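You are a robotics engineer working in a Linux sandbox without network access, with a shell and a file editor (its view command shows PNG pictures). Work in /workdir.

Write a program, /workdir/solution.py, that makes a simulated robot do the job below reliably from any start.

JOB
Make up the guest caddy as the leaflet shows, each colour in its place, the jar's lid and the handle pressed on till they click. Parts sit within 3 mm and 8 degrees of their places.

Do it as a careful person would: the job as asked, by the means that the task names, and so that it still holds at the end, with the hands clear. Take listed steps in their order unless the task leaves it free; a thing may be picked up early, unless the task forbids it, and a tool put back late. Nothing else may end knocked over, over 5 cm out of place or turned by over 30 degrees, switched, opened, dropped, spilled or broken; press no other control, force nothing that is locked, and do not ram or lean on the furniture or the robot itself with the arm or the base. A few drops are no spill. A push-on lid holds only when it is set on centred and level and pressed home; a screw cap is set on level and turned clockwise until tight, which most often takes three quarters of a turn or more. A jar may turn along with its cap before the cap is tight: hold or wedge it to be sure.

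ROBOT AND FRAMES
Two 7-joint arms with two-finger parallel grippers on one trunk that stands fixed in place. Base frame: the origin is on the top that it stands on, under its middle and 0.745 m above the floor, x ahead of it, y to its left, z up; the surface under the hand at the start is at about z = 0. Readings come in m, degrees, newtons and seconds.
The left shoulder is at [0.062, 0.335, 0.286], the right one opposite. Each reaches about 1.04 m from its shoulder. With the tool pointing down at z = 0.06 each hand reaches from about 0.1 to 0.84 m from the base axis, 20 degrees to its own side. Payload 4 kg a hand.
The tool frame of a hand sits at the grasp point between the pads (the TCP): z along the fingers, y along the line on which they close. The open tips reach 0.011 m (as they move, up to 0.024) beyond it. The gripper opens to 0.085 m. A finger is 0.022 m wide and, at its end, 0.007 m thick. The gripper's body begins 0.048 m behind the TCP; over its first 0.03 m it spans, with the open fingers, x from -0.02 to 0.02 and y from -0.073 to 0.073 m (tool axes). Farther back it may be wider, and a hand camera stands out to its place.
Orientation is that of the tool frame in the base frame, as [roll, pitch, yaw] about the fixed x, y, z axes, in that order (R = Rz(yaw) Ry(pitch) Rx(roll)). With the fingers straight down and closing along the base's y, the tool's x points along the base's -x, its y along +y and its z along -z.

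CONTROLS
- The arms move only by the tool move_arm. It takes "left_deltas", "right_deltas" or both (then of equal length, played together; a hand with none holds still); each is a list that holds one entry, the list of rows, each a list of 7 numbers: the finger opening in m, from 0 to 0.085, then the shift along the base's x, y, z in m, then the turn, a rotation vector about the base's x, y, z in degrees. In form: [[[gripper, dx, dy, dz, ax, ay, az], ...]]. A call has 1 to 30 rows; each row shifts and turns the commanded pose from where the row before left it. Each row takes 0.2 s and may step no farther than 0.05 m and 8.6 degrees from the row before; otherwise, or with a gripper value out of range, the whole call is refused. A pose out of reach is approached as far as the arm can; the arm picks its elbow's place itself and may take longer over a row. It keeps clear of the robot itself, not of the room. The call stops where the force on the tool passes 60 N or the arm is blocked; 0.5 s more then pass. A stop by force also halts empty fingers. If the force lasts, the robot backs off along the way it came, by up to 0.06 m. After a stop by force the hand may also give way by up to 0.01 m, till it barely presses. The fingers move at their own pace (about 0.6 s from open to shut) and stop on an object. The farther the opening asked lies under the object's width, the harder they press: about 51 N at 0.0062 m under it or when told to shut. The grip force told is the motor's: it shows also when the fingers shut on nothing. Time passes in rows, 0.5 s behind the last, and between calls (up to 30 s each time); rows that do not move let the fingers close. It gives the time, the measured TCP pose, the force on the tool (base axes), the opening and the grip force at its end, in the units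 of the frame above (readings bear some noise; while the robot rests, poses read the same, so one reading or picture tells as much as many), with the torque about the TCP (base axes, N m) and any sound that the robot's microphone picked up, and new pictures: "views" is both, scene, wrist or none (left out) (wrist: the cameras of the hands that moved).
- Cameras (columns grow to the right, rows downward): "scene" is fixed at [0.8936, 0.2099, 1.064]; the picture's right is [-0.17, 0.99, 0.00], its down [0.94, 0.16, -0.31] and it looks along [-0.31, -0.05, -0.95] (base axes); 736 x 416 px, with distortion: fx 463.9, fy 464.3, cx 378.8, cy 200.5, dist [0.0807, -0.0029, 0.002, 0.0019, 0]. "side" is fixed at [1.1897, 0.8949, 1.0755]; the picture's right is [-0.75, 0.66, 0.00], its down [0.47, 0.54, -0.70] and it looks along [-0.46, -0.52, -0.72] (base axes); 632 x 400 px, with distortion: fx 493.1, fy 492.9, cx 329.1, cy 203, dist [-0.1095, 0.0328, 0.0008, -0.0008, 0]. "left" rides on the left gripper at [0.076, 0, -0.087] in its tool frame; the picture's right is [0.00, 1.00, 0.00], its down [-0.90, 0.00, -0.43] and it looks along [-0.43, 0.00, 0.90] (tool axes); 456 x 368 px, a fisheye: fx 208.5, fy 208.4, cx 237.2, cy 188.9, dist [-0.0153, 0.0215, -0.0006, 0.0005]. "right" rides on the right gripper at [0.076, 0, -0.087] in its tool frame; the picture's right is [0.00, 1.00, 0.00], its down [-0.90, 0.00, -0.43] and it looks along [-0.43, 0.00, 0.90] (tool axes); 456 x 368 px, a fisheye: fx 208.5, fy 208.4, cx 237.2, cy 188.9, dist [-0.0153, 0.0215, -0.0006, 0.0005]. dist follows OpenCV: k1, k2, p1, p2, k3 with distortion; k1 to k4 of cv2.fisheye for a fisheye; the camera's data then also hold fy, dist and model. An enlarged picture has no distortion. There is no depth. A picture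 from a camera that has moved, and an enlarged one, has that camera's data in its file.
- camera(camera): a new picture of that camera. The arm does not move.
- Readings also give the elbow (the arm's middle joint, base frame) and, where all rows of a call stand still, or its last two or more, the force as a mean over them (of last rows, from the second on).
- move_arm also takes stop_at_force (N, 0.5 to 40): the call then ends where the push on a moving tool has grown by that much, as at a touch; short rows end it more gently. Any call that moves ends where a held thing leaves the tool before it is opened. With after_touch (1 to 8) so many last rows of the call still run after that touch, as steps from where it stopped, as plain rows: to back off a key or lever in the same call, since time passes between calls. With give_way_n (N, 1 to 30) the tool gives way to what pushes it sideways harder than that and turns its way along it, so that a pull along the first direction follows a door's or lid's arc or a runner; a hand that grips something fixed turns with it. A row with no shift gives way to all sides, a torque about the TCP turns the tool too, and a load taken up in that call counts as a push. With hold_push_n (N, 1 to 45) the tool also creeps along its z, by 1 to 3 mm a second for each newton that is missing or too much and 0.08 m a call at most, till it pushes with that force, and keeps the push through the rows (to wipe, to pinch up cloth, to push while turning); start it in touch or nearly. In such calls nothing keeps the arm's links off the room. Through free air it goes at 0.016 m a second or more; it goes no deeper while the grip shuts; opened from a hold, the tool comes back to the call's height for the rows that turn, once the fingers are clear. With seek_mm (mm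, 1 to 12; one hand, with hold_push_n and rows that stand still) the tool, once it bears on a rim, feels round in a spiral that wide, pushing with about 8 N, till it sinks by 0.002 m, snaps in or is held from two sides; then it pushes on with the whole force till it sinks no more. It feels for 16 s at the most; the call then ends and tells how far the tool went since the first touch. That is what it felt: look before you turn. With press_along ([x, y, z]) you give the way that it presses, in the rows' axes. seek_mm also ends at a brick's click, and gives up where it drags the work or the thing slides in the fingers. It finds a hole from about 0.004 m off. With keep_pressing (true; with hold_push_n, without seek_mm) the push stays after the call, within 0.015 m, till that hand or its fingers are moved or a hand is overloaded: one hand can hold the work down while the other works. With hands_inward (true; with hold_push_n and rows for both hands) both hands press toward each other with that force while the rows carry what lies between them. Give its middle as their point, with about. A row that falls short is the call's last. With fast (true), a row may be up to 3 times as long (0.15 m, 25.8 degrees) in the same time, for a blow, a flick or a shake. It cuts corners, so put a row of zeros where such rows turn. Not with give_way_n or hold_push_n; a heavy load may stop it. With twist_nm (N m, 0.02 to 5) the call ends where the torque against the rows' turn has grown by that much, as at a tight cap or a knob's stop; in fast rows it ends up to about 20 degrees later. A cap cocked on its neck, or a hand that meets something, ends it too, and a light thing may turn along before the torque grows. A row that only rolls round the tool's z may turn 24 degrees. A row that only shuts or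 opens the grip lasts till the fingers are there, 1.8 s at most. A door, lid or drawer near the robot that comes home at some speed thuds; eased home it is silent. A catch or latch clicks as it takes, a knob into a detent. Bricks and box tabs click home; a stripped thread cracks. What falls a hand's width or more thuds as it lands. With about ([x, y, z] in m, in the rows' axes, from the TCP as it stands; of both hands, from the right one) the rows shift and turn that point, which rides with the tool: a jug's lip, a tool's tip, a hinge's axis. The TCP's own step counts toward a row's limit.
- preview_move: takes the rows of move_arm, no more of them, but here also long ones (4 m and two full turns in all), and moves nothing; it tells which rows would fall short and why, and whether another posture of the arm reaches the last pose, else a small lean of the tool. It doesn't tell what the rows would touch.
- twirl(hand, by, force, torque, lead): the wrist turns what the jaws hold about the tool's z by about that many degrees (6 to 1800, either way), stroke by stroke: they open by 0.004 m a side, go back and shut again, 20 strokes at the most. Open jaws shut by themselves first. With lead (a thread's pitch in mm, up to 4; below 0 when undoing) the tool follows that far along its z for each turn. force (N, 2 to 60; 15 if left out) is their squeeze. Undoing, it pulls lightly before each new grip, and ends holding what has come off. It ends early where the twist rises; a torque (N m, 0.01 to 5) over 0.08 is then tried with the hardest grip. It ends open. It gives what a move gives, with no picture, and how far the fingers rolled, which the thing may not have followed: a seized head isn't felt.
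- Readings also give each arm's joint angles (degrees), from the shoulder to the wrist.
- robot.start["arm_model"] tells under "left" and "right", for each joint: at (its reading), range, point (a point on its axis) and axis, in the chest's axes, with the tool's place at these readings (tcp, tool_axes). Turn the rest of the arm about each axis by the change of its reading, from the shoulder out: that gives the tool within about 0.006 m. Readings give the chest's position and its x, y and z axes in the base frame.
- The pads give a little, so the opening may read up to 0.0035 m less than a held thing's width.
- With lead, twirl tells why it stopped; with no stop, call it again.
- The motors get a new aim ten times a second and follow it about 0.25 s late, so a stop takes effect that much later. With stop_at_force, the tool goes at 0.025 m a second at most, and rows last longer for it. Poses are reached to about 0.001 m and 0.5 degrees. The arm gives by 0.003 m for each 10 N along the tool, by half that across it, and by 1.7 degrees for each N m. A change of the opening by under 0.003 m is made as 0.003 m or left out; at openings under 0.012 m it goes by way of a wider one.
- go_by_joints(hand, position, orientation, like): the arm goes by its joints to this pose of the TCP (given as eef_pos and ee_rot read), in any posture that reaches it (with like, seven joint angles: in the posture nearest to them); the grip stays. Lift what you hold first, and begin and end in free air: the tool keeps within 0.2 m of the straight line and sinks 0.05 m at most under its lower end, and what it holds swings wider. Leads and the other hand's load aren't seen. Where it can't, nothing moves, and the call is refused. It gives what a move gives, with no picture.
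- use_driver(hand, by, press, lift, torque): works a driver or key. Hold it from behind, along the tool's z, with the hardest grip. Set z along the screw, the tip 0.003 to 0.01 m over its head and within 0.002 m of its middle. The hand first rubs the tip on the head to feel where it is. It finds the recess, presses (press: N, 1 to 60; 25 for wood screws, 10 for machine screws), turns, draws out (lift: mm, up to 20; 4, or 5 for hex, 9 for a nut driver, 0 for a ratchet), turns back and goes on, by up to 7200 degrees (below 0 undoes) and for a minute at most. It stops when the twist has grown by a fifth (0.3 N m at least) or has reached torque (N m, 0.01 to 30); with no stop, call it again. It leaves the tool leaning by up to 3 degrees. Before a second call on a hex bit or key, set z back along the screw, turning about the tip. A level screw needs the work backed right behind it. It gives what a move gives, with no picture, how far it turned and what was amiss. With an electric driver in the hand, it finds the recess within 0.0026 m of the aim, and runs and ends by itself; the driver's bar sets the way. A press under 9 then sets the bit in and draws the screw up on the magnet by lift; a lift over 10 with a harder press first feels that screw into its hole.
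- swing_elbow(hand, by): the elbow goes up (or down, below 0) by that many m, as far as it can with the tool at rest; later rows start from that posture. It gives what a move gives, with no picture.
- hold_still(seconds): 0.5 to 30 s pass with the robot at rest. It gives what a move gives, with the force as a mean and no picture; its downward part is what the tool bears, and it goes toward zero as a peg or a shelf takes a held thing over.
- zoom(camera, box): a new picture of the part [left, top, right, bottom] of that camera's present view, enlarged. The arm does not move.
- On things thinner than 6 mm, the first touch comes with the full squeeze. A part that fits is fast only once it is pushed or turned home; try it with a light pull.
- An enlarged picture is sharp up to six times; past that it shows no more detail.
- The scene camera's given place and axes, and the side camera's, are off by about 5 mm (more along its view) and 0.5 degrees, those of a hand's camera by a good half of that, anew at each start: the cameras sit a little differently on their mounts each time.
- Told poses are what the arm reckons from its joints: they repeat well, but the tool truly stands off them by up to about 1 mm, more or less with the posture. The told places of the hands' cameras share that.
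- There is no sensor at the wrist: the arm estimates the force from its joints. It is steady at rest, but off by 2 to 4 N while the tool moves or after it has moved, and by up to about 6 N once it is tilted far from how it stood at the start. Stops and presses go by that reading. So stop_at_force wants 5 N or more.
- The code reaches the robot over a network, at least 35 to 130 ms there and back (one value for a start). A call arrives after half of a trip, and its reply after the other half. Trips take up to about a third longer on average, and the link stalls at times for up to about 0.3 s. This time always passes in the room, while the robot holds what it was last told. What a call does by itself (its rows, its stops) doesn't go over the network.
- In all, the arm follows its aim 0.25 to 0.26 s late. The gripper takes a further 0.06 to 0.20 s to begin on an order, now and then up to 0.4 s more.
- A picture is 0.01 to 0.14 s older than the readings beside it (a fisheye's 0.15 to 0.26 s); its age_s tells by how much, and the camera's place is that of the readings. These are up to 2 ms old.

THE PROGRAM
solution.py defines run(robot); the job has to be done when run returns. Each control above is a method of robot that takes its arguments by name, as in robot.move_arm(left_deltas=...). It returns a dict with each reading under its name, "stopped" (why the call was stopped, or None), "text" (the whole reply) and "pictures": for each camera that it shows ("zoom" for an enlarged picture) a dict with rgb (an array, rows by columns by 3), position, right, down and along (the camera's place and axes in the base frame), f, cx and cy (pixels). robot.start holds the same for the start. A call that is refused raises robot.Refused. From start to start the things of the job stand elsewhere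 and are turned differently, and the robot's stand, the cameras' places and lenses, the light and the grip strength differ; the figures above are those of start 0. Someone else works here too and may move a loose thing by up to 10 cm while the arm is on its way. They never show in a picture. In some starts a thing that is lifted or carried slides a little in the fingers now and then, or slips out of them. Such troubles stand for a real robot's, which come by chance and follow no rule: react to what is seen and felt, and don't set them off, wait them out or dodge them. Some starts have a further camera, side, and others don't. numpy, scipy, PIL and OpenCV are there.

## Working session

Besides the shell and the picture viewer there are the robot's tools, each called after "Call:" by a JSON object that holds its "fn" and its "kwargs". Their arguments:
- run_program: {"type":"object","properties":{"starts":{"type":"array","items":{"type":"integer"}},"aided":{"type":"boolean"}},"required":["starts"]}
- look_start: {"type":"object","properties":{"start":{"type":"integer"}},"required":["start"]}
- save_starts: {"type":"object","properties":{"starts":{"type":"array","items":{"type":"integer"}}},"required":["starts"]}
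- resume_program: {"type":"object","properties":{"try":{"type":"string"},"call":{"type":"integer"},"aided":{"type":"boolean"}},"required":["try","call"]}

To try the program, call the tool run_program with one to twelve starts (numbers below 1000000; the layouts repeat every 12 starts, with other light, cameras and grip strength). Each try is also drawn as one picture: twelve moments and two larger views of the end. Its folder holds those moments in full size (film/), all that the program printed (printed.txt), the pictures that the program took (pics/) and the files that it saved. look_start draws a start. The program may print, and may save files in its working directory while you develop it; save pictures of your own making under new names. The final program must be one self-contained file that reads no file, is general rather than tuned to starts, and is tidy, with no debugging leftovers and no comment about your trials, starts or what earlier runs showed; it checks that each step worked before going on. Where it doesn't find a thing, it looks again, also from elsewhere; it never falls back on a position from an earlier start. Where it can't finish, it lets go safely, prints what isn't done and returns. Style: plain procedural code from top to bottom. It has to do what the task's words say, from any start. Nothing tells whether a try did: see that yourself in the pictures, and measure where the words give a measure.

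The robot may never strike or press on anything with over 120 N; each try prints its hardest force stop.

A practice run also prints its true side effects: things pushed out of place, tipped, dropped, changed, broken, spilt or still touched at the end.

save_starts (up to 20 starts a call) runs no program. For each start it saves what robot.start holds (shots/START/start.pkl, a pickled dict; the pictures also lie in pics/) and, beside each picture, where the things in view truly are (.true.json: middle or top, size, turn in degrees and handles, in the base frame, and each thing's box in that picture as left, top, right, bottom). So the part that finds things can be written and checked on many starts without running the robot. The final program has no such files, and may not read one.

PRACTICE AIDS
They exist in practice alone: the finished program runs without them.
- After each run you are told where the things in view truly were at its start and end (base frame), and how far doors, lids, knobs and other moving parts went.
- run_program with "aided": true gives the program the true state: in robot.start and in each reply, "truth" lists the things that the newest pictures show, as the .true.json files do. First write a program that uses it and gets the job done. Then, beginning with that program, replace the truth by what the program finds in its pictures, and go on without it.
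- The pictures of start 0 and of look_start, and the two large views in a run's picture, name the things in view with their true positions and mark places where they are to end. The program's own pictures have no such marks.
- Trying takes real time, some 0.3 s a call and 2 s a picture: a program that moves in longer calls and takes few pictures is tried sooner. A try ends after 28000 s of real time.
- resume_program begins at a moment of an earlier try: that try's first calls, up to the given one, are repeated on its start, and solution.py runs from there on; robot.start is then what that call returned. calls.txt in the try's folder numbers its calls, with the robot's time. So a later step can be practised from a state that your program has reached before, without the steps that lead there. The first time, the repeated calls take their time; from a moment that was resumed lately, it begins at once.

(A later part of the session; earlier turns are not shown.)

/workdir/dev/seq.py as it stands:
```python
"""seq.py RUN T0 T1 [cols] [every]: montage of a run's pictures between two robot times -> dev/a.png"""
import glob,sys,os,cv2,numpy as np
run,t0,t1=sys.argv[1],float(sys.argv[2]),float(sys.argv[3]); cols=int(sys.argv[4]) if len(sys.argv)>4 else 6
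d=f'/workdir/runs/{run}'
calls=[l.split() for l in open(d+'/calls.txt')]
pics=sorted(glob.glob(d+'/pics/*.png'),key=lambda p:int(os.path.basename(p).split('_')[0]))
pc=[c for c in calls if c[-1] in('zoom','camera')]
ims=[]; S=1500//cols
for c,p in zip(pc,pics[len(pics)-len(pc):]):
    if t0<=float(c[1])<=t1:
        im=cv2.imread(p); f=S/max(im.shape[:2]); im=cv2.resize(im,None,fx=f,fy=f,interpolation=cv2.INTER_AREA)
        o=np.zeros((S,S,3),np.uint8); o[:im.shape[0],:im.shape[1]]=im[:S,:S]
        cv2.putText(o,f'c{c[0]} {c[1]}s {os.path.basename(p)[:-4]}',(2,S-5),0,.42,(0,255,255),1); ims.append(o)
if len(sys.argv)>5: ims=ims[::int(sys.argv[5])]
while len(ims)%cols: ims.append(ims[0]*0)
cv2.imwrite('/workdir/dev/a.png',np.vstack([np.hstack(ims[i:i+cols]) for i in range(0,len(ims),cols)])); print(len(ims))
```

View /workdir/dev/a.png

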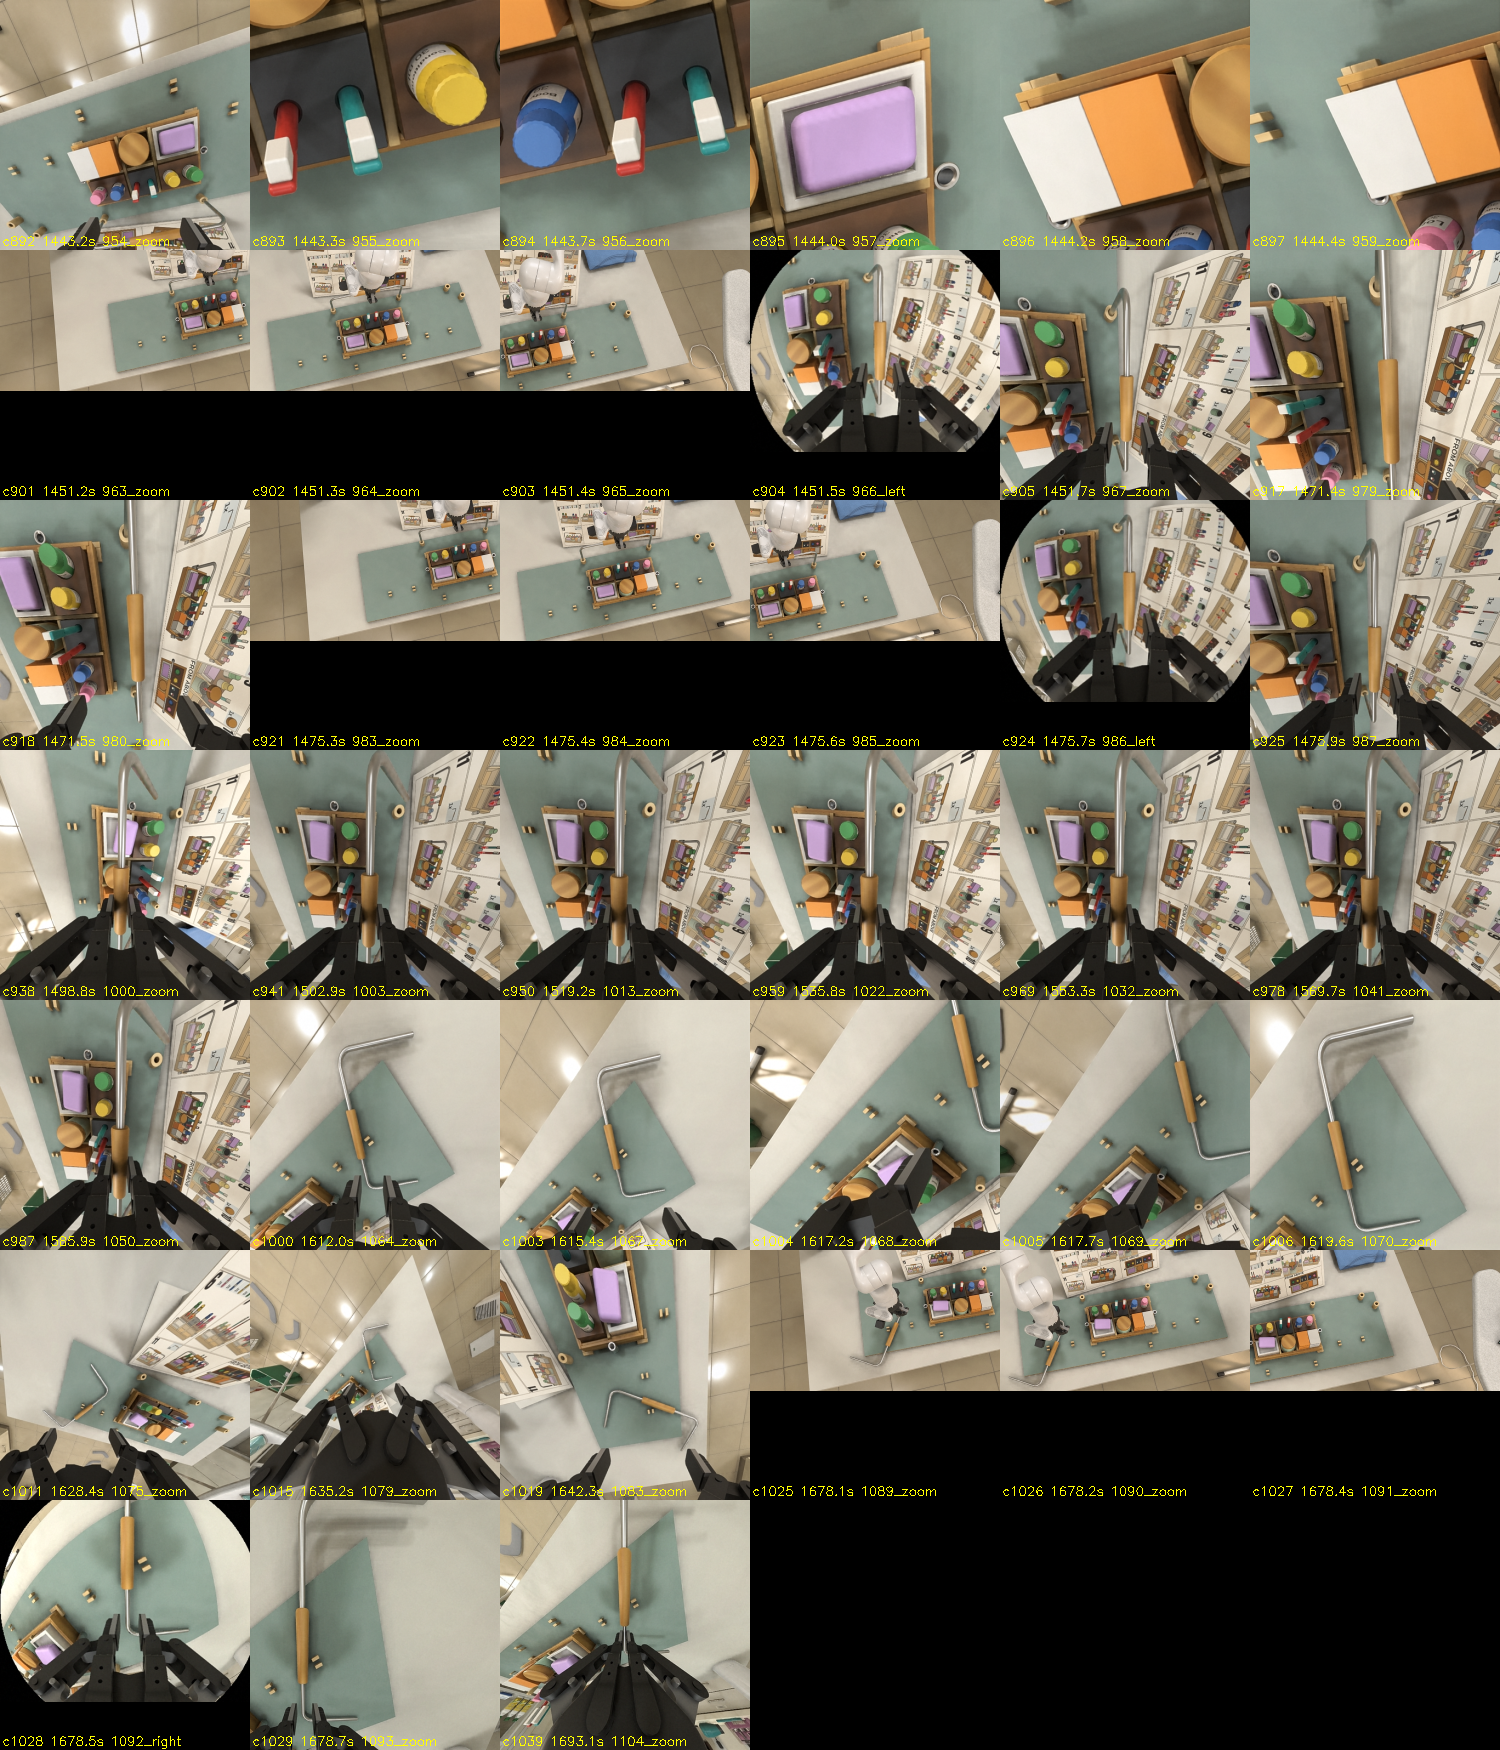

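```bash
cd /workdir && python3 dev/seq.py 047_start72 1475.8 1590 3 && sed -n 905,1000p runs/047_start72/calls.txt | awk '{printf "%s:%s:%s ",$1,$2,substr($4,1,4)}'
```

```text
9
905:1451.7:zoom 906:1452.6:move 907:1454.3:move 908:1455.9:move 909:1457.5:move 910:1459.1:move 911:1460.8:move 912:1464.6:move 913:1466.3:move 914:1467.6:move 915:1470.2:move 916:1471.2:move 917:1471.4:zoom 918:1471.5:zoom 919:1474.2:move 920:1475.2:move 921:1475.3:zoom 922:1475.4:zoom 923:1475.6:zoom 924:1475.7:came 925:1475.9:zoom 926:1476.8:move 927:1478.5:move 928:1480.1:move 929:1481.7:move 930:1483.3:move 931:1485.0:move 932:1488.6:move 933:1490.5:move 934:1492.3:move 935:1495.5:move 936:1497.7:move 937:1498.7:move 938:1498.8:zoom 939:1501.8:move 940:1502.8:move 941:1502.9:zoom 942:1504.8:move 943:1506.4:move 944:1508.0:move 945:1509.6:move 946:1511.2:move 947:1516.0:move 948:1518.1:move 949:1519.1:move 950:1519.2:zoom 951:1521.2:move 952:1522.8:move 953:1524.5:move 954:1526.3:move 955:1528.0:move 956:1532.6:move 957:1534.6:move 958:1535.6:move 959:1535.8:zoom 960:1537.7:move 961:1539.3:move 962:1540.9:move 963:1542.6:move 964:1544.2:move 965:1548.8:move 966:1550.8:move 967:1552.1:move 968:1553.1:move 969:1553.3:zoom 970:1555.1:move 971:1556.7:move 972:1558.5:move 973:1560.1:move 974:1562.0:move 975:1566.6:move 976:1568.6:move 977:1569.6:move 978:1569.7:zoom 979:1571.6:move 980:1573.2:move 981:1574.8:move 982:1576.5:move 983:1578.1:move 984:1582.8:move 985:1584.8:move 986:1585.8:move 987:1585.9:zoom 988:1587.8:move 989:1589.5:move 990:1591.1:move 991:1592.8:move 992:1594.4:move 993:1599.0:move 994:1601.0:move 995:1605.3:move 996:1607.8:move 997:1609.0:move 998:1610.8:move 999:1611.9:move 1000:1612.0:zoom 
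```

View /workdir/dev/a.png

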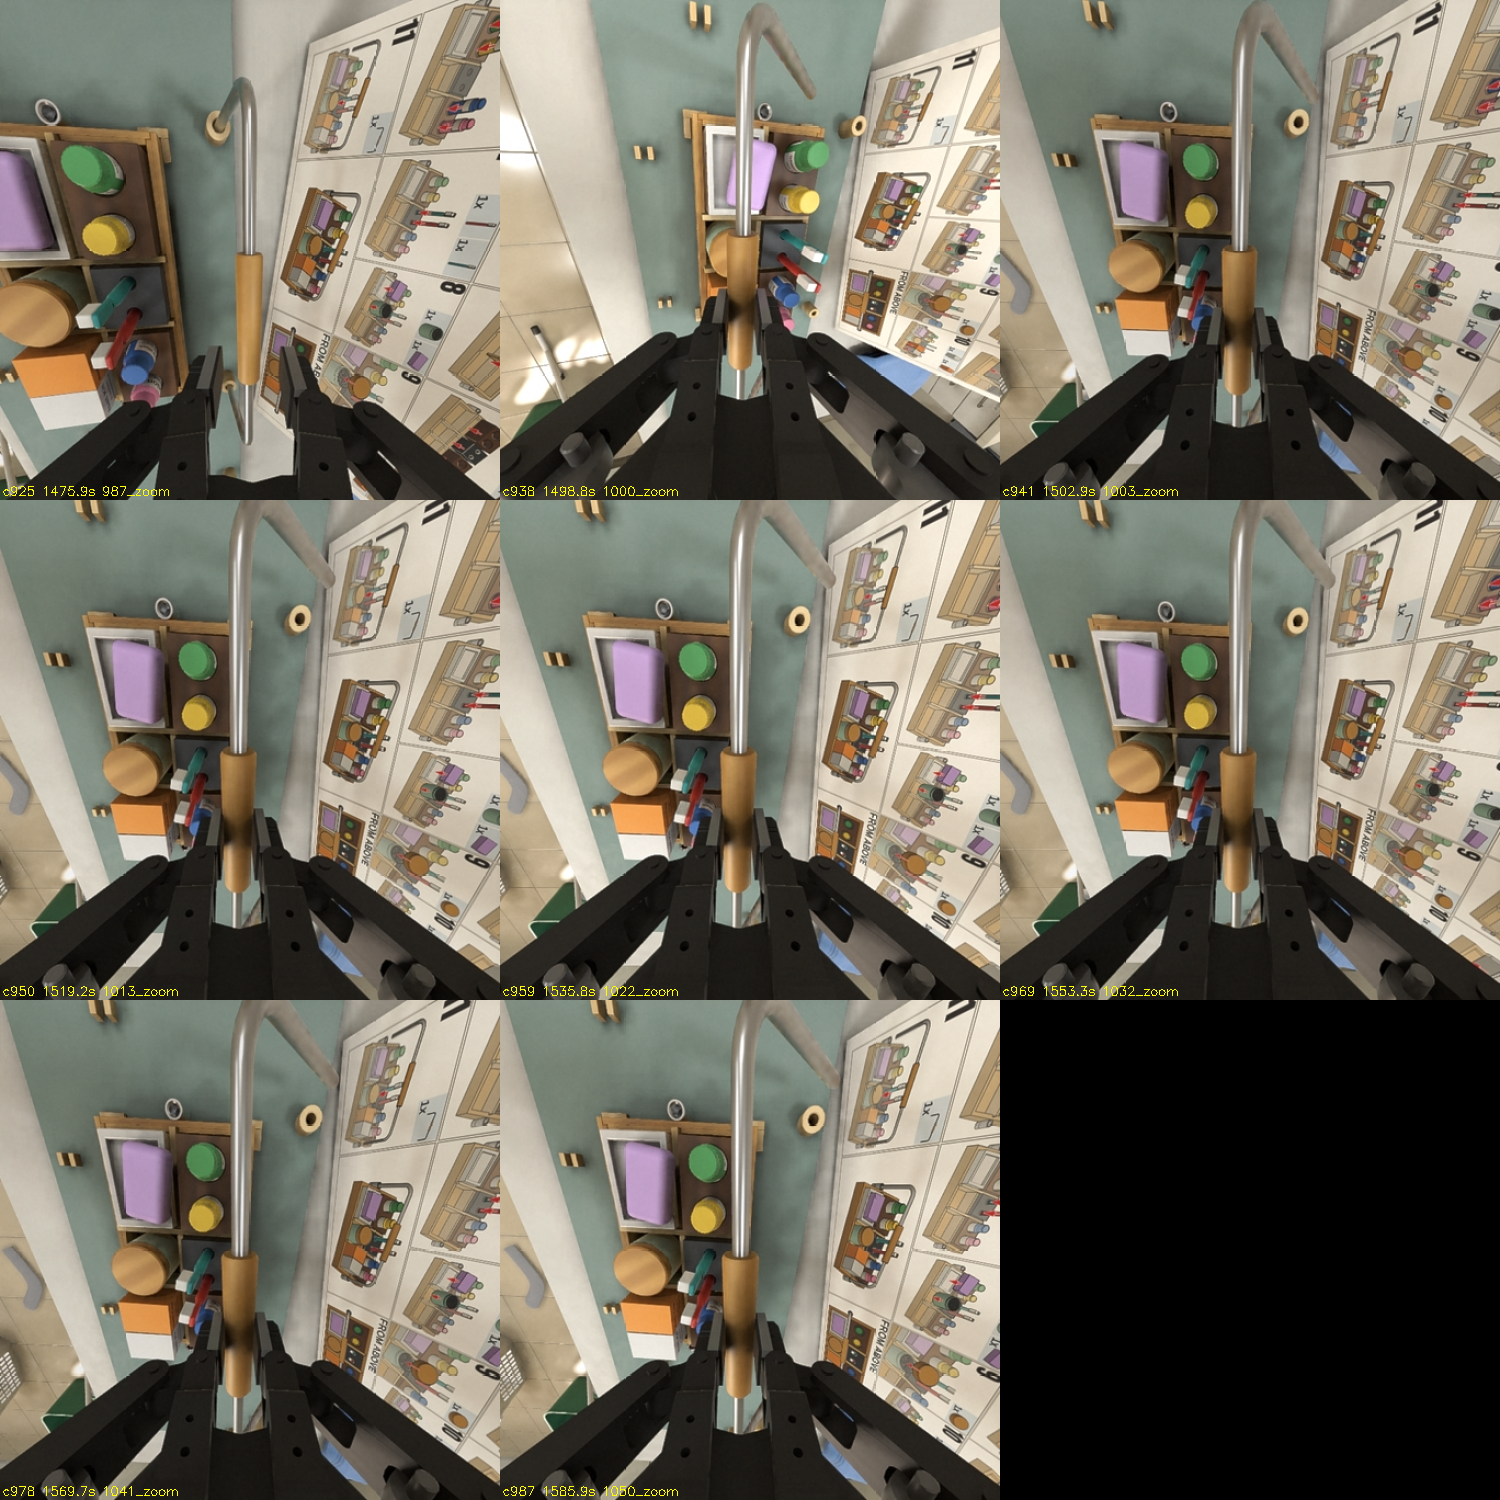

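```bash
cd /workdir && python3 dev/seq.py 047_start72 1690 2420 9
```

```text
117
```

View /workdir/dev/a.png

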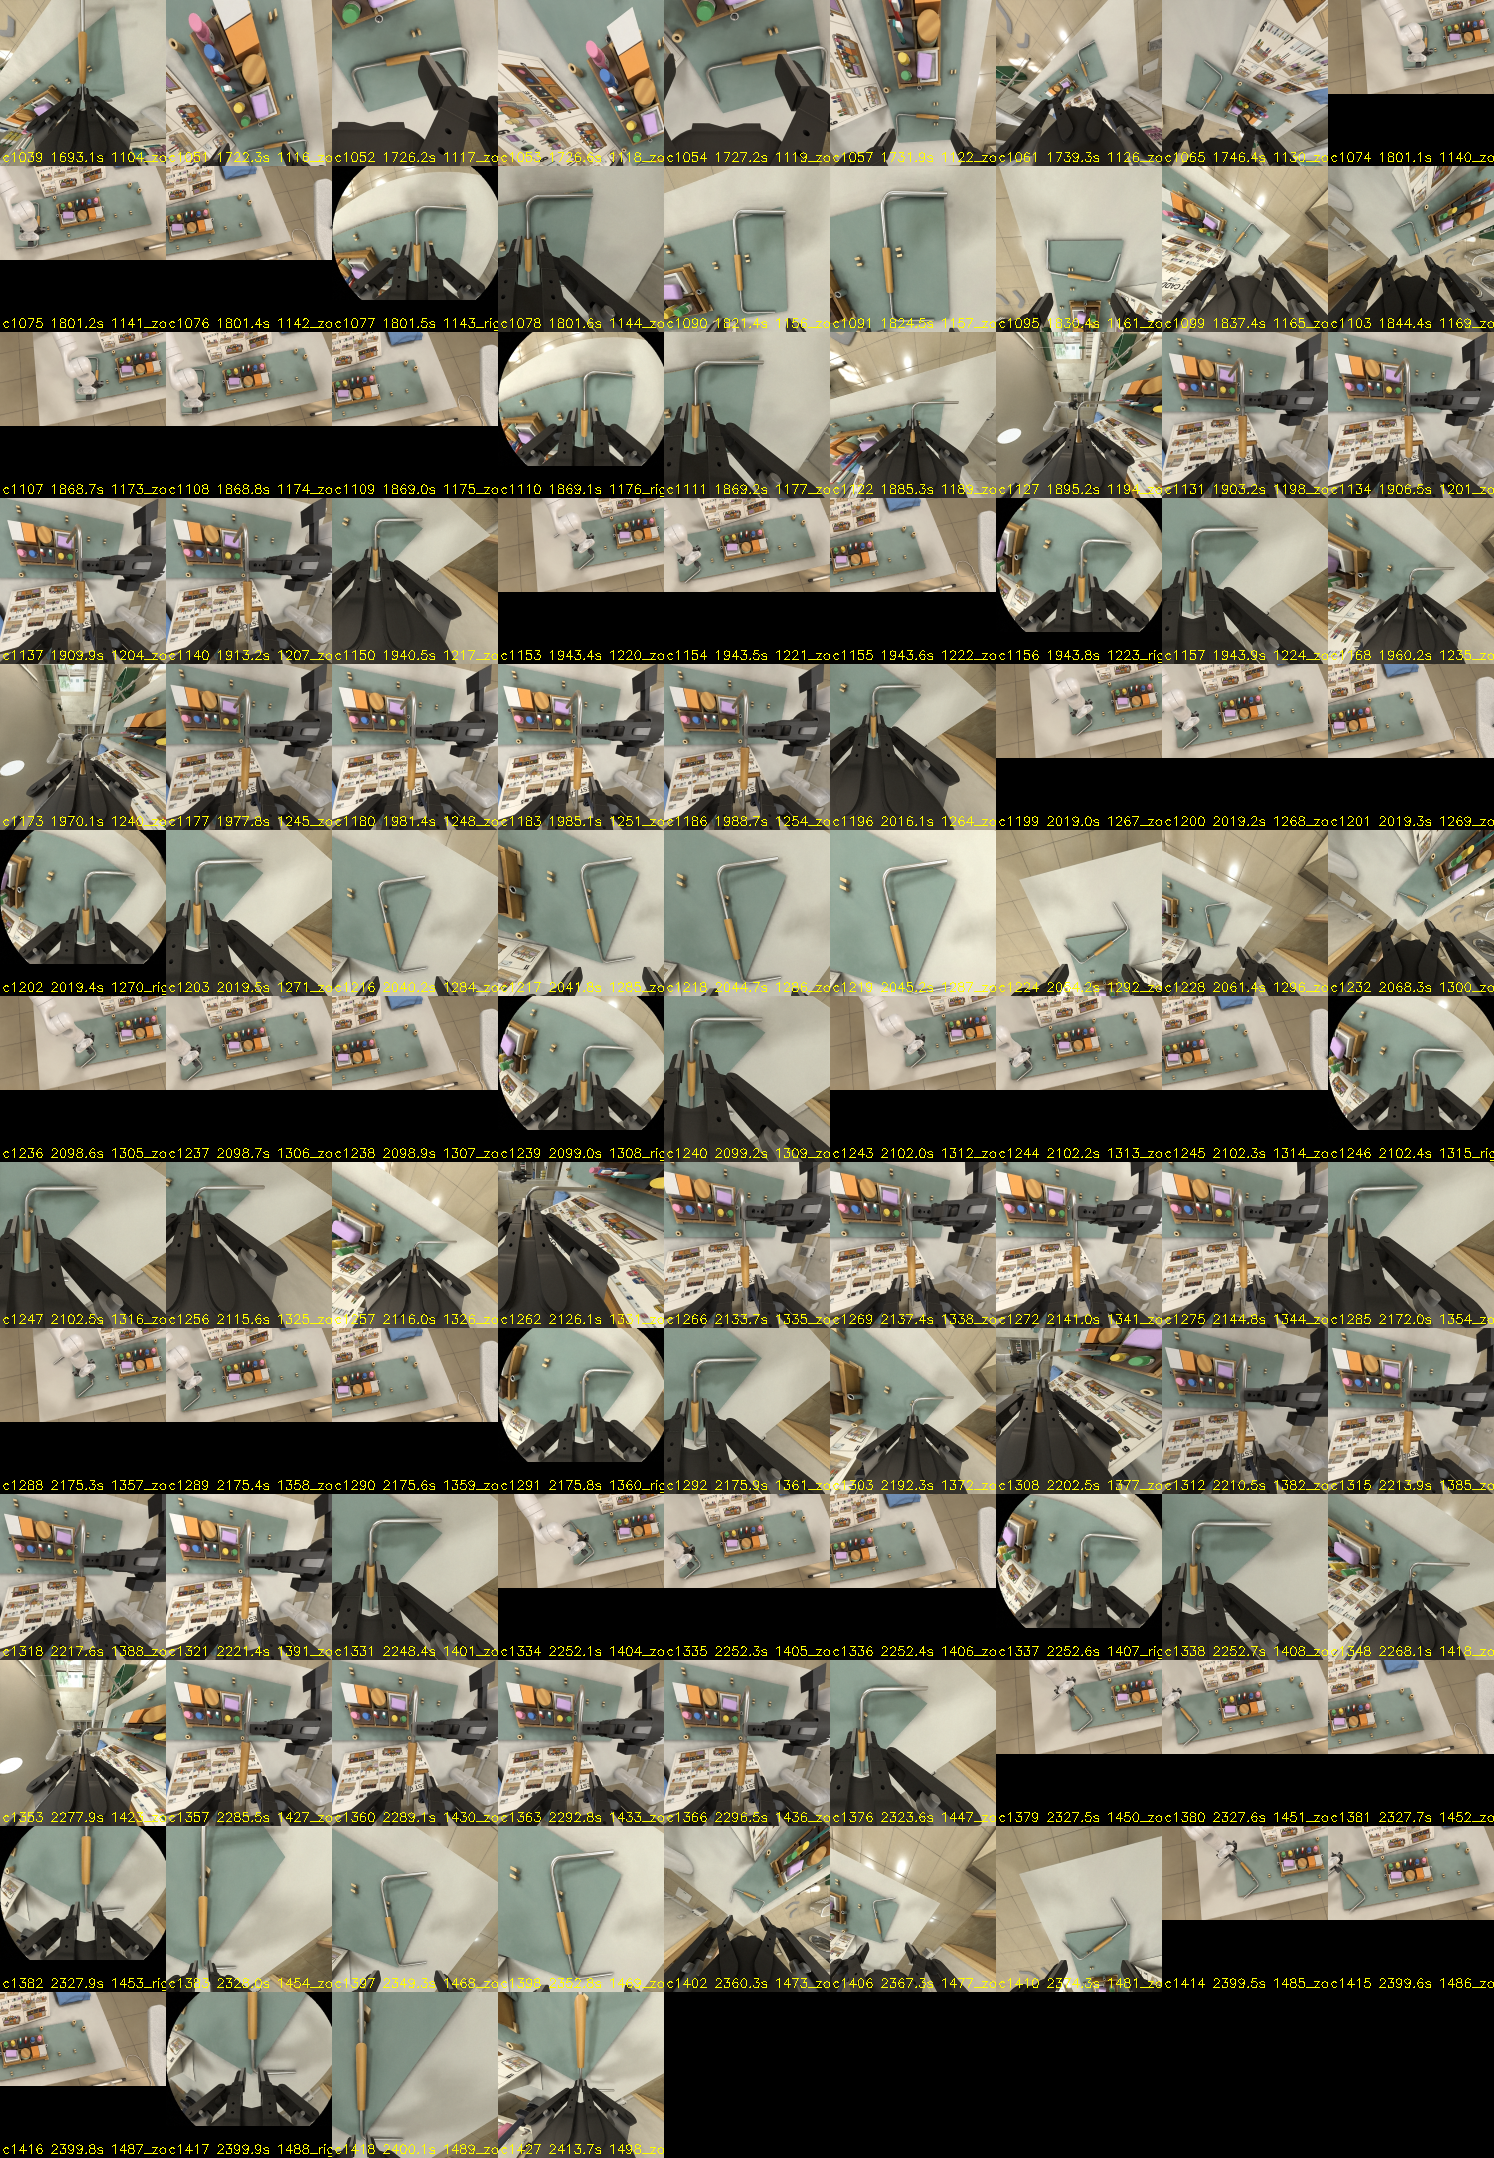

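```bash
cd /workdir && python3 dev/seq.py 047_start72 2414 3000 9
```

```text
108
```

View /workdir/dev/a.png

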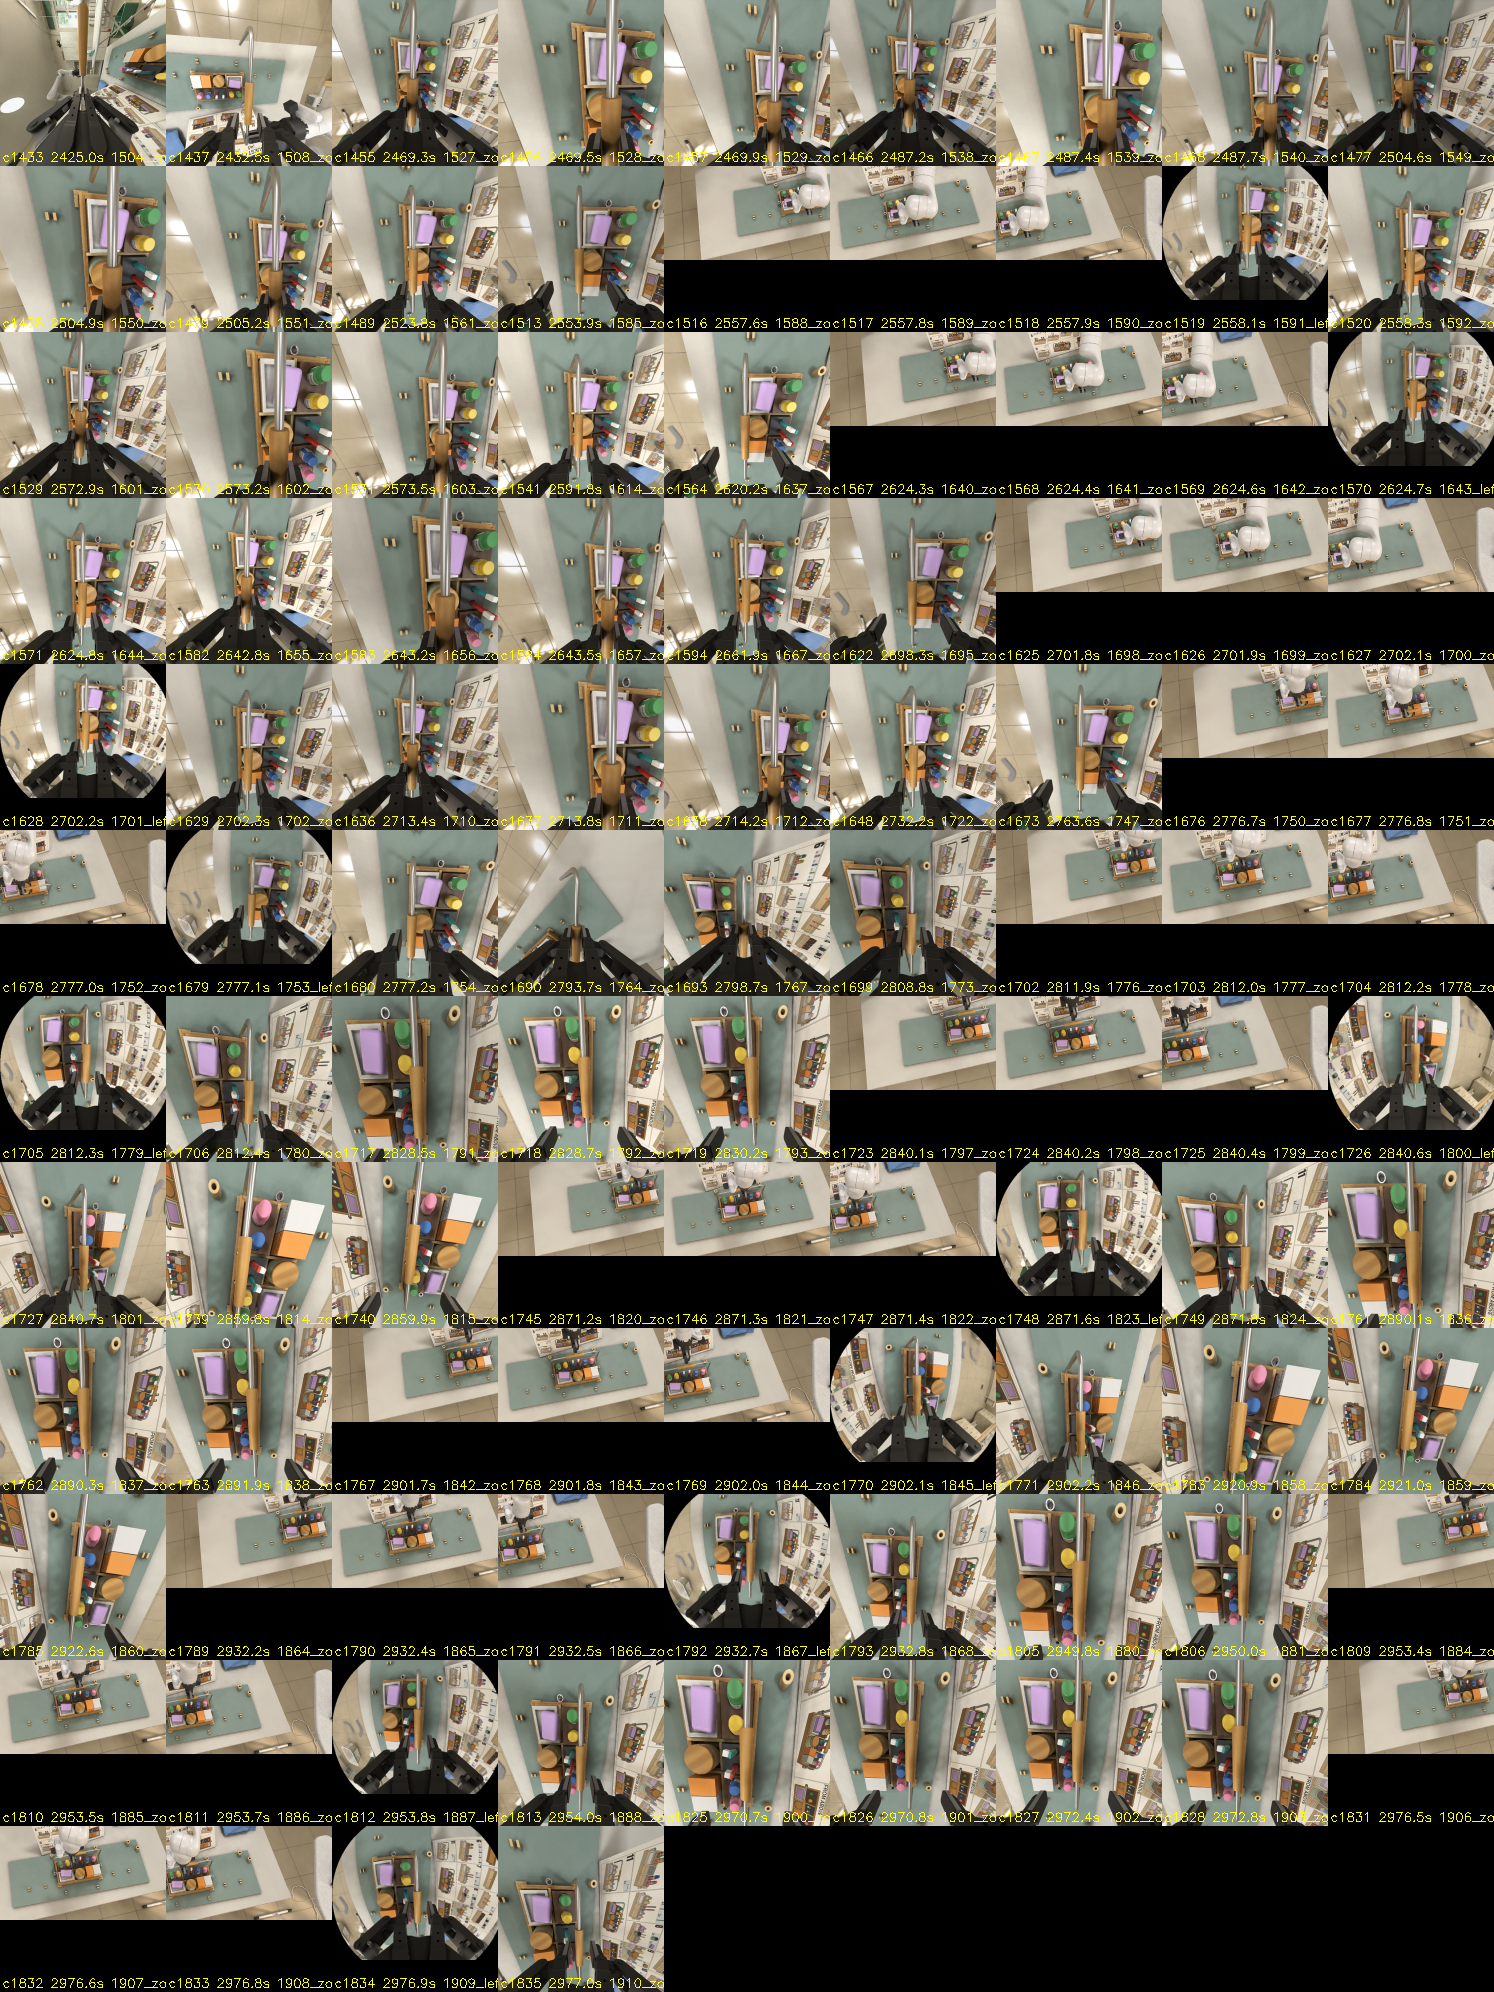

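```bash
cd /workdir
cat > dev/ends.py <<'EOF'
"""ends.py NNN: the last hand-camera picture of each run -> dev/a.png"""
import glob,sys,os,cv2,numpy as np
ims=[]
for d in sorted(glob.glob(f'/workdir/runs/{sys.argv[1]}_start*'),key=lambda d:int(d.split('start')[1])):
    f=sorted(glob.glob(d+'/film/*.png'))[-1]; im=cv2.imread(f)
    hsv=cv2.cvtColor(im,cv2.COLOR_BGR2HSV).astype(int)
    m=(abs(hsv[...,0]-138)<12)&(hsv[...,1]>45)&(hsv[...,2]>120)
    n,l,st,c=cv2.connectedComponentsWithStats(m.astype(np.uint8)); k=1+st[1:,4].argmax(); x,y=c[k].astype(int)
    r=int(np.sqrt(st[k,4])*4.6); x+=int(r*.45); y-=int(r*.3)
    im=cv2.copyMakeBorder(im,r,r,r,r,0)[y+r//4:y+2*r-r//4,x:x+2*r]
    im=cv2.resize(im,(400,300),interpolation=cv2.INTER_CUBIC); cv2.putText(im,d.split('_')[-1],(4,18),0,.6,(0,255,255),2); ims.append(im)
while len(ims)%4: ims.append(ims[0]*0)
cv2.imwrite('/workdir/dev/a.png',np.vstack([np.hstack(ims[i:i+4]) for i in range(0,len(ims),4)]))
EOF
python3 dev/ends.py 047; cat runs/047_*/printed.txt
```

```text
Stopped: the handle does not go into its place
Not done: handle
```

View /workdir/dev/a.png

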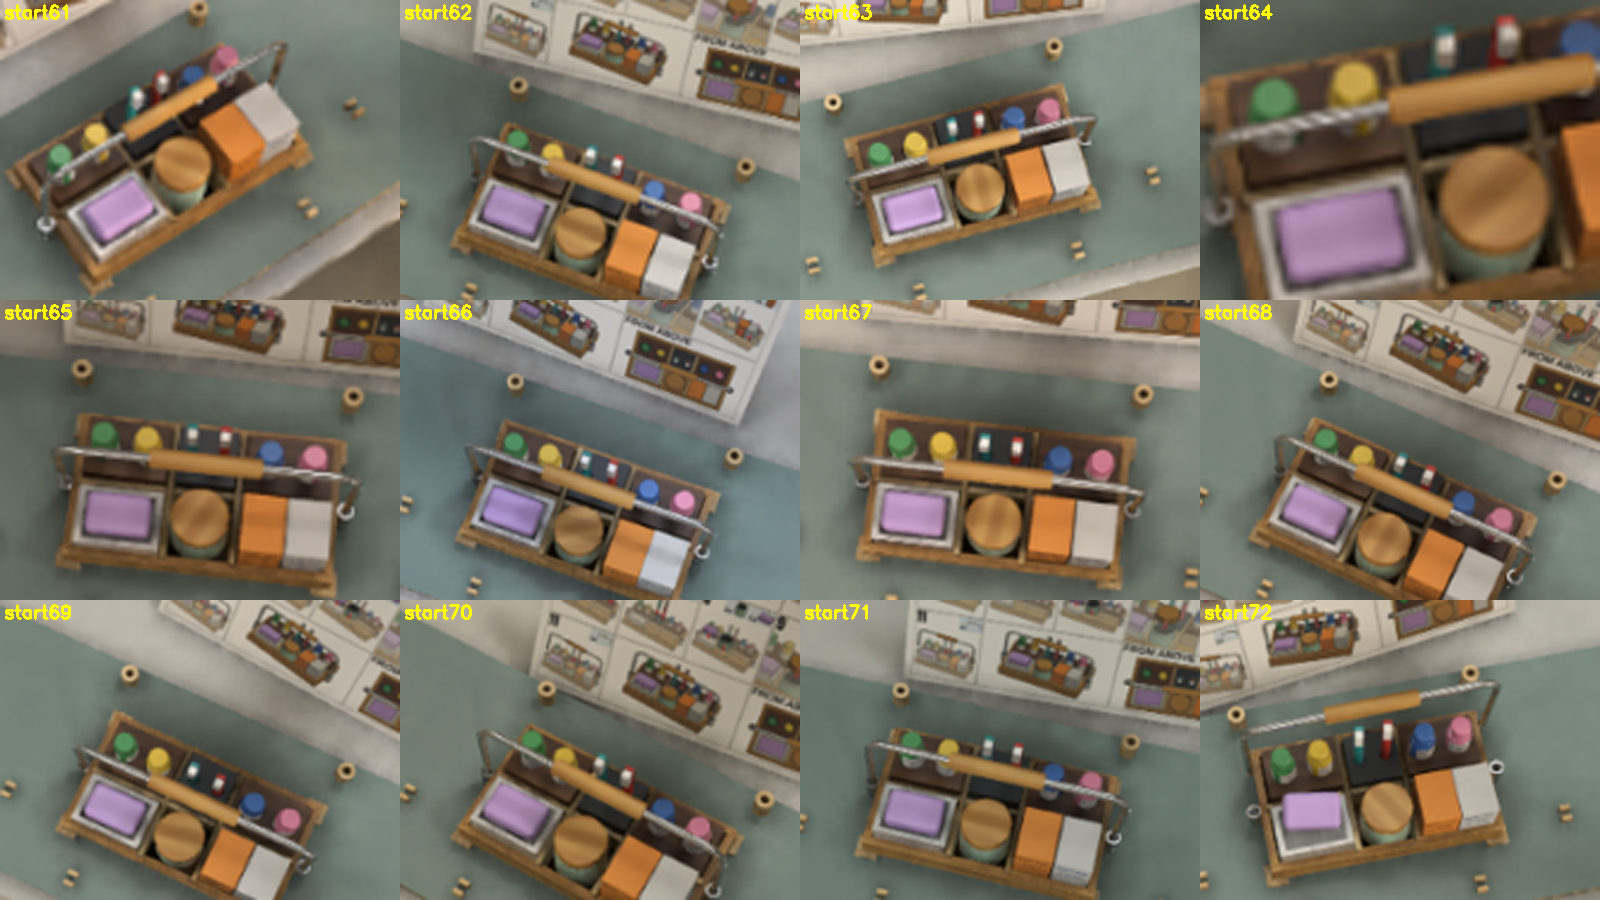

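```bash
cd /workdir && cat src/20_vision.py; grep -n "^def \|^[A-Z_]* = " src/25_find.py
```

```text
# ---------------------------------------------------------------- pictures

def told_pose(picture):
    pose = np.eye(4)
    u, _, vt = np.linalg.svd(np.array([picture["right"], picture["down"], picture["along"]]).T)
    pose[:3, :3], pose[:3, 3] = u @ vt, picture["position"]
    return pose


def arm_models(hand):
    """Model and pose of an arm's two long links."""
    joints = SHOULDER[hand], np.array(state.now[hand + "_elbow"]), wrist_of(tool_pose(hand))
    for start, end in zip(joints, joints[1:]):
        pose = twist(np.r_[(start + end) / 2, Rotation.align_vectors([end - start], [UP])[0].as_rotvec()])
        yield [rod((0, 0, 0), 55, np.linalg.norm(end - start) / MM / 2 + 50)], pose


def make_view(camera, picture):
    """A picture with its camera's corrected pose and the hands that may stand in its way."""
    rgb = np.asarray(picture["rgb"], np.float32)
    told = told_pose(picture)
    hands = [(gripper_shape(width_of(hand)), tool_pose(hand), hand) for hand in HANDS]
    hands += [(*link, None) for hand in HANDS if hand != camera for link in arm_models(hand)]
    return SimpleNamespace(camera=camera, lens=picture, told=told, pose=told @ state.mount[camera], hands=hands,
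                           soft=cv2.GaussianBlur(16 * np.sqrt(rgb + 8), (0, 0), 0.8))


def project(lens, pose, points):
    """Pixels of points for a camera at that pose; far outside the picture for points behind it."""
    local = (np.asarray(points) - pose[:3, 3]) @ pose[:3, :3]
    ahead = np.maximum(local[..., 2], 1e-4)
    x, y = local[..., 0] / ahead, local[..., 1] / ahead
    square = x * x + y * y
    if lens.get("model") == "fisheye":
        radius = np.sqrt(square) + 1e-9
        angle = np.arctan(radius)
        scale = angle * np.polyval([*lens["dist"][::-1], 1], angle ** 2) / radius
        x, y = x * scale, y * scale
    elif lens.get("model") == "radial":
        k1, k2, p1, p2, k3 = lens["dist"]
        scale = np.polyval([k3, k2, k1, 1], np.minimum(square, 2))
        x, y = (x * scale + 2 * p1 * x * y + p2 * (square + 2 * x * x),
                y * scale + p1 * (square + 2 * y * y) + 2 * p2 * x * y)
    return np.stack([lens["f"] * x + lens["cx"] - 0.5, lens.get("fy", lens["f"]) * y + lens["cy"] - 0.5], -1)


def pixels_at(view, image, points):
    """The picture's values at a two-dimensional array of points."""
    where = np.clip(project(view.lens, view.pose, points), -1e4, 1e4).astype(np.float32)
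    return cv2.remap(image, where[..., 0], where[..., 1], cv2.INTER_LINEAR, borderMode=cv2.BORDER_REPLICATE)


def in_sight(view, points, cover=()):
    """Which points lie in the picture and behind neither a hand nor one of the covering models."""
    where = project(view.lens, view.pose, points)
    seen = ((where > 3) & (where < np.array(view.soft.shape[1::-1]) - 4)).all(1)
    if view.lens.get("model") == "fisheye":
        seen &= np.hypot(*(where - (view.lens["cx"], view.lens["cy"])).T) < 1.08 * view.lens["f"]
    for shape, pose, hand in view.hands:
        own = hand == view.camera
        pieces = shape[:1] + shape[4:] if own else shape
        seen[seen] = ~hidden_by(pieces, pose, view.pose[:3, 3], points[seen], (0.5 if own else 6) * MM)
    for shape, pose in cover:
        seen[seen] = ~hidden_by(shape, pose, view.pose[:3, 3], points[seen])
    return seen


def showing(shape, pose, view, cover):
    """How many points of a model's outline the view shows."""
    points = carry(pose, outline(shape, carry(inverse(pose), view.pose[:3, 3]), 3 * MM)[0])
    return 1 + in_sight(view, points, [(shape, pose), *cover]).sum()


def ask(control, **arguments):
    """Calls one of the robot's controls. Keeps its readings and counts the clicks that it heard."""
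    reply = getattr(state.robot, control)(**arguments)
    state.now = state.now | reply
    state.clicks += any(sound in reply["text"].partition("heard:")[2] for sound in ("snap", "click"))


def look(camera):
    ask("camera", camera=camera)
    return make_view(camera, state.now["pictures"][camera])


def look_at(camera, points):
    """An enlarged picture round the points; the whole picture if they are out of its field."""
    lens = state.robot.start["pictures"][camera]
    told = tool_pose(camera) @ state.seat[camera] if camera in HANDS else told_pose(lens)
    where = project(lens, told @ state.mount[camera], points)
    size = np.array(lens["rgb"].shape[1::-1])
    low, high = np.clip(where.min(0) - 2, 0, size), np.clip(where.max(0) + 2, 0, size)
    if (high - low).min() < 4:
        return look(camera)
    grow = np.maximum(size.max() / 6 - (high - low), 0) / 2
    box = np.r_[np.maximum(low - grow, 0), np.minimum(high + grow, size)]
    ask("zoom", camera=camera, box=box.tolist())
    return make_view(camera, state.now["pictures"]["zoom"])


def box_round(shape, pose, margin):
    middle, half = bounds(shape)
    return carry(pose, middle + CORNERS * (half + margin))


# ---------------------------------------------------------------- fitting a model to pictures

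STEPS = 41


def edge_profiles(shape, pose, views, reach, cover):
    """Edge strength across the model's visible edges, up to reach to either side of each point.

    Returns the points, the directions of search, the profiles and each point's size of a pixel.
    """
    found = []
    spacing = max(1.5 * MM, bounds(shape)[1].max() / 30)
    for view in views:
        eye = view.pose[:3, 3]
        points, along = outline(shape, carry(inverse(pose), eye), spacing)
        points, along = carry(pose, points), along @ pose[:3, :3].T
        rays = points - eye
        across = np.cross(rays, along)
        lean = np.linalg.norm(across, axis=1) / np.linalg.norm(rays, axis=1)
        keep = (lean > 0.15) & in_sight(view, points, [(shape, pose), *cover])
        if not keep.any():
            continue
        points, along, across, lean = points[keep], along[keep], across[keep], lean[keep]
        across /= np.linalg.norm(across, axis=1)[:, None]
        shift = project(view.lens, view.pose, points + 1e-4 * across) - project(view.lens, view.pose, points)
        pixel = 1e-4 / np.linalg.norm(shift, axis=1)
        stride = np.maximum(pixel, reach / (STEPS // 2))[:, None, None] * 0.7
        grid = points[:, None] + np.linspace(-reach, reach, STEPS)[:, None] * across[:, None]
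        slide = np.minimum(2.5 * pixel / lean, 1.5 * MM)[:, None, None] * along[:, None]
        change = sum(s * pixels_at(view, view.soft, grid + s * stride * across[:, None] + k * slide)
                     for s in (-1, 1) for k in (-1, 0, 1))
        found.append((points, across, np.linalg.norm(change, axis=2) / 3, pixel))
    return [np.concatenate(column) for column in zip(*found)]


def fit(shape, pose, views, doubt, axes=None, cover=()):
    """Fits a model's pose to the edges in the views.

    doubt is how far the pose may be off: three shifts (mm) and three turns (degrees), in the
    axes and about the origin of the frame axes (by default level, at the model's middle).
    Returns the pose and the share of the visible outline that lies on an edge.
    """
    doubt = np.array(doubt) * np.repeat([MM, DEG], 3) + 1e-7
    middle, half = bounds(shape)
    axes = frame(*carry(pose, middle)) if axes is None else axes
    start, moved = inverse(axes) @ pose, np.zeros(6)
    draws = np.random.default_rng(0).uniform(-1, 1, (1500, 6))
    draws *= np.linspace(0, 1, len(draws))[:, None] ** 0.2
    spread = max(doubt[:3].max(), doubt[3:].max() * half.max())
    scales = [0.5 ** k for k in range(7) if spread * 0.5 ** k > 0.7 * MM]
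    support = 0.0
    for scale in scales + [0, 0, 0]:
        reach = max(1.5 * spread * scale, 1.6 * MM)
        profiles = edge_profiles(shape, pose, views, reach, cover)
        if not profiles or len(profiles[0]) < 12:
            return pose, 0.0
        points, across, strength, pixel = profiles
        across = across @ axes[:3, :3]
        effect = np.c_[across, np.cross(carry(inverse(axes), points) - moved[:3], across)]
        level = strength / (strength + 10)
        rows = np.arange(len(points))
        if scale:
            some = rows[::1 + len(rows) // 500]
            level = cv2.GaussianBlur(level, (0, 1), 1.5)
            step = np.zeros(6)
            for share in (1, 0.5, 0.25):
                tries = step + draws * doubt * scale * share
                index = np.rint((tries @ effect[some].T / reach + 1) * (STEPS // 2)).astype(int)
                score = level[some, np.clip(index, 0, STEPS - 1)].mean(1)
                step = tries[np.argmax(score - 0.01 * (((moved + tries) / doubt) ** 2).sum(1))]
        else:
            offsets = np.linspace(-reach, reach, STEPS)
            peaks = (strength >= np.roll(strength, 1, 1)) & (strength > np.roll(strength, -1, 1))
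            peaks[:, [0, -1]] = False
            slack = np.maximum(pixel, 0.25 * MM)
            best = (peaks * level * np.exp(-0.5 * (offsets / (slack[:, None] + 0.4 * MM)) ** 2)).argmax(1)
            real = peaks[rows, best] & (strength[rows, best] > 4)
            weight, step = real * level[rows, best] / slack ** 2, np.zeros(6)
            for _ in range(4):
                miss = offsets[best] - effect @ step
                trust = weight / (1 + (miss / slack) ** 2) / 10
                normal = effect.T @ (effect * trust[:, None]) + np.diag(4 / doubt ** 2)
                step = np.linalg.solve(normal, effect.T @ (trust * offsets[best]) - 4 * moved / doubt ** 2)
            support = np.mean(real & (np.abs(miss) < slack + 0.15 * MM))
        turn = Rotation.from_rotvec(step[3:]) * Rotation.from_rotvec(moved[3:])
        moved = np.r_[moved[:3] + step[:3], turn.as_rotvec()]
        pose = axes @ twist(moved) @ start
    return pose, support
5:def spot_tray(view):
29:PAINTS = {
36:GREY = np.array([0.08, 0.05])
39:PAINTED = {"brush": rod((0, 0, 84), 4.2, 58), "soap": block((0, 0, 11), (19, 30, 9)),
42:ROUND = ("bottle", "jar", "lid")
48:ATTITUDES = {"box": [np.eye(4), turned(0, 90), turned(1, 90)],
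52:TABLE = (-0.26, -0.5), (0.19, 0.5)
55:def tints(soft):
60:def note_mat_colour(view):
67:def paint_match(soft, mat, colour):
83:def likeness(view, points, colour):
92:def paint_of(part, pose=None):
99:def colour_match(part, pose, views, cover=()):
108:def ground_under(point):
115:def table_frame():
120:def behind_leaflet(points):
126:def lowest(shape, pose):
138:def lying(kind, attitude):
144:def seen_from_above(colour, views, grid, heights, top):
165:def spot(part, views, low, high, attitude, count):
214:def models_near(pose, without):
218:def bristle_match(part, pose, views):
232:def print_match(part, pose, views):
244:def recess_match(pose, views, cover):
251:def rightness(part, pose, views):
258:def judge(part, pose, views, doubt):
286:def best_of(findings):
290:def examine(part, pose, camera, *doubts):
300:def search(part, views, low, high, attitudes=None):
318:def inside(shape, pose, points):
328:def clues(view, colour):
341:def outlines(shape, sides, count):
352:def mould(part, views, point):
418:def far_views(low, high):
```

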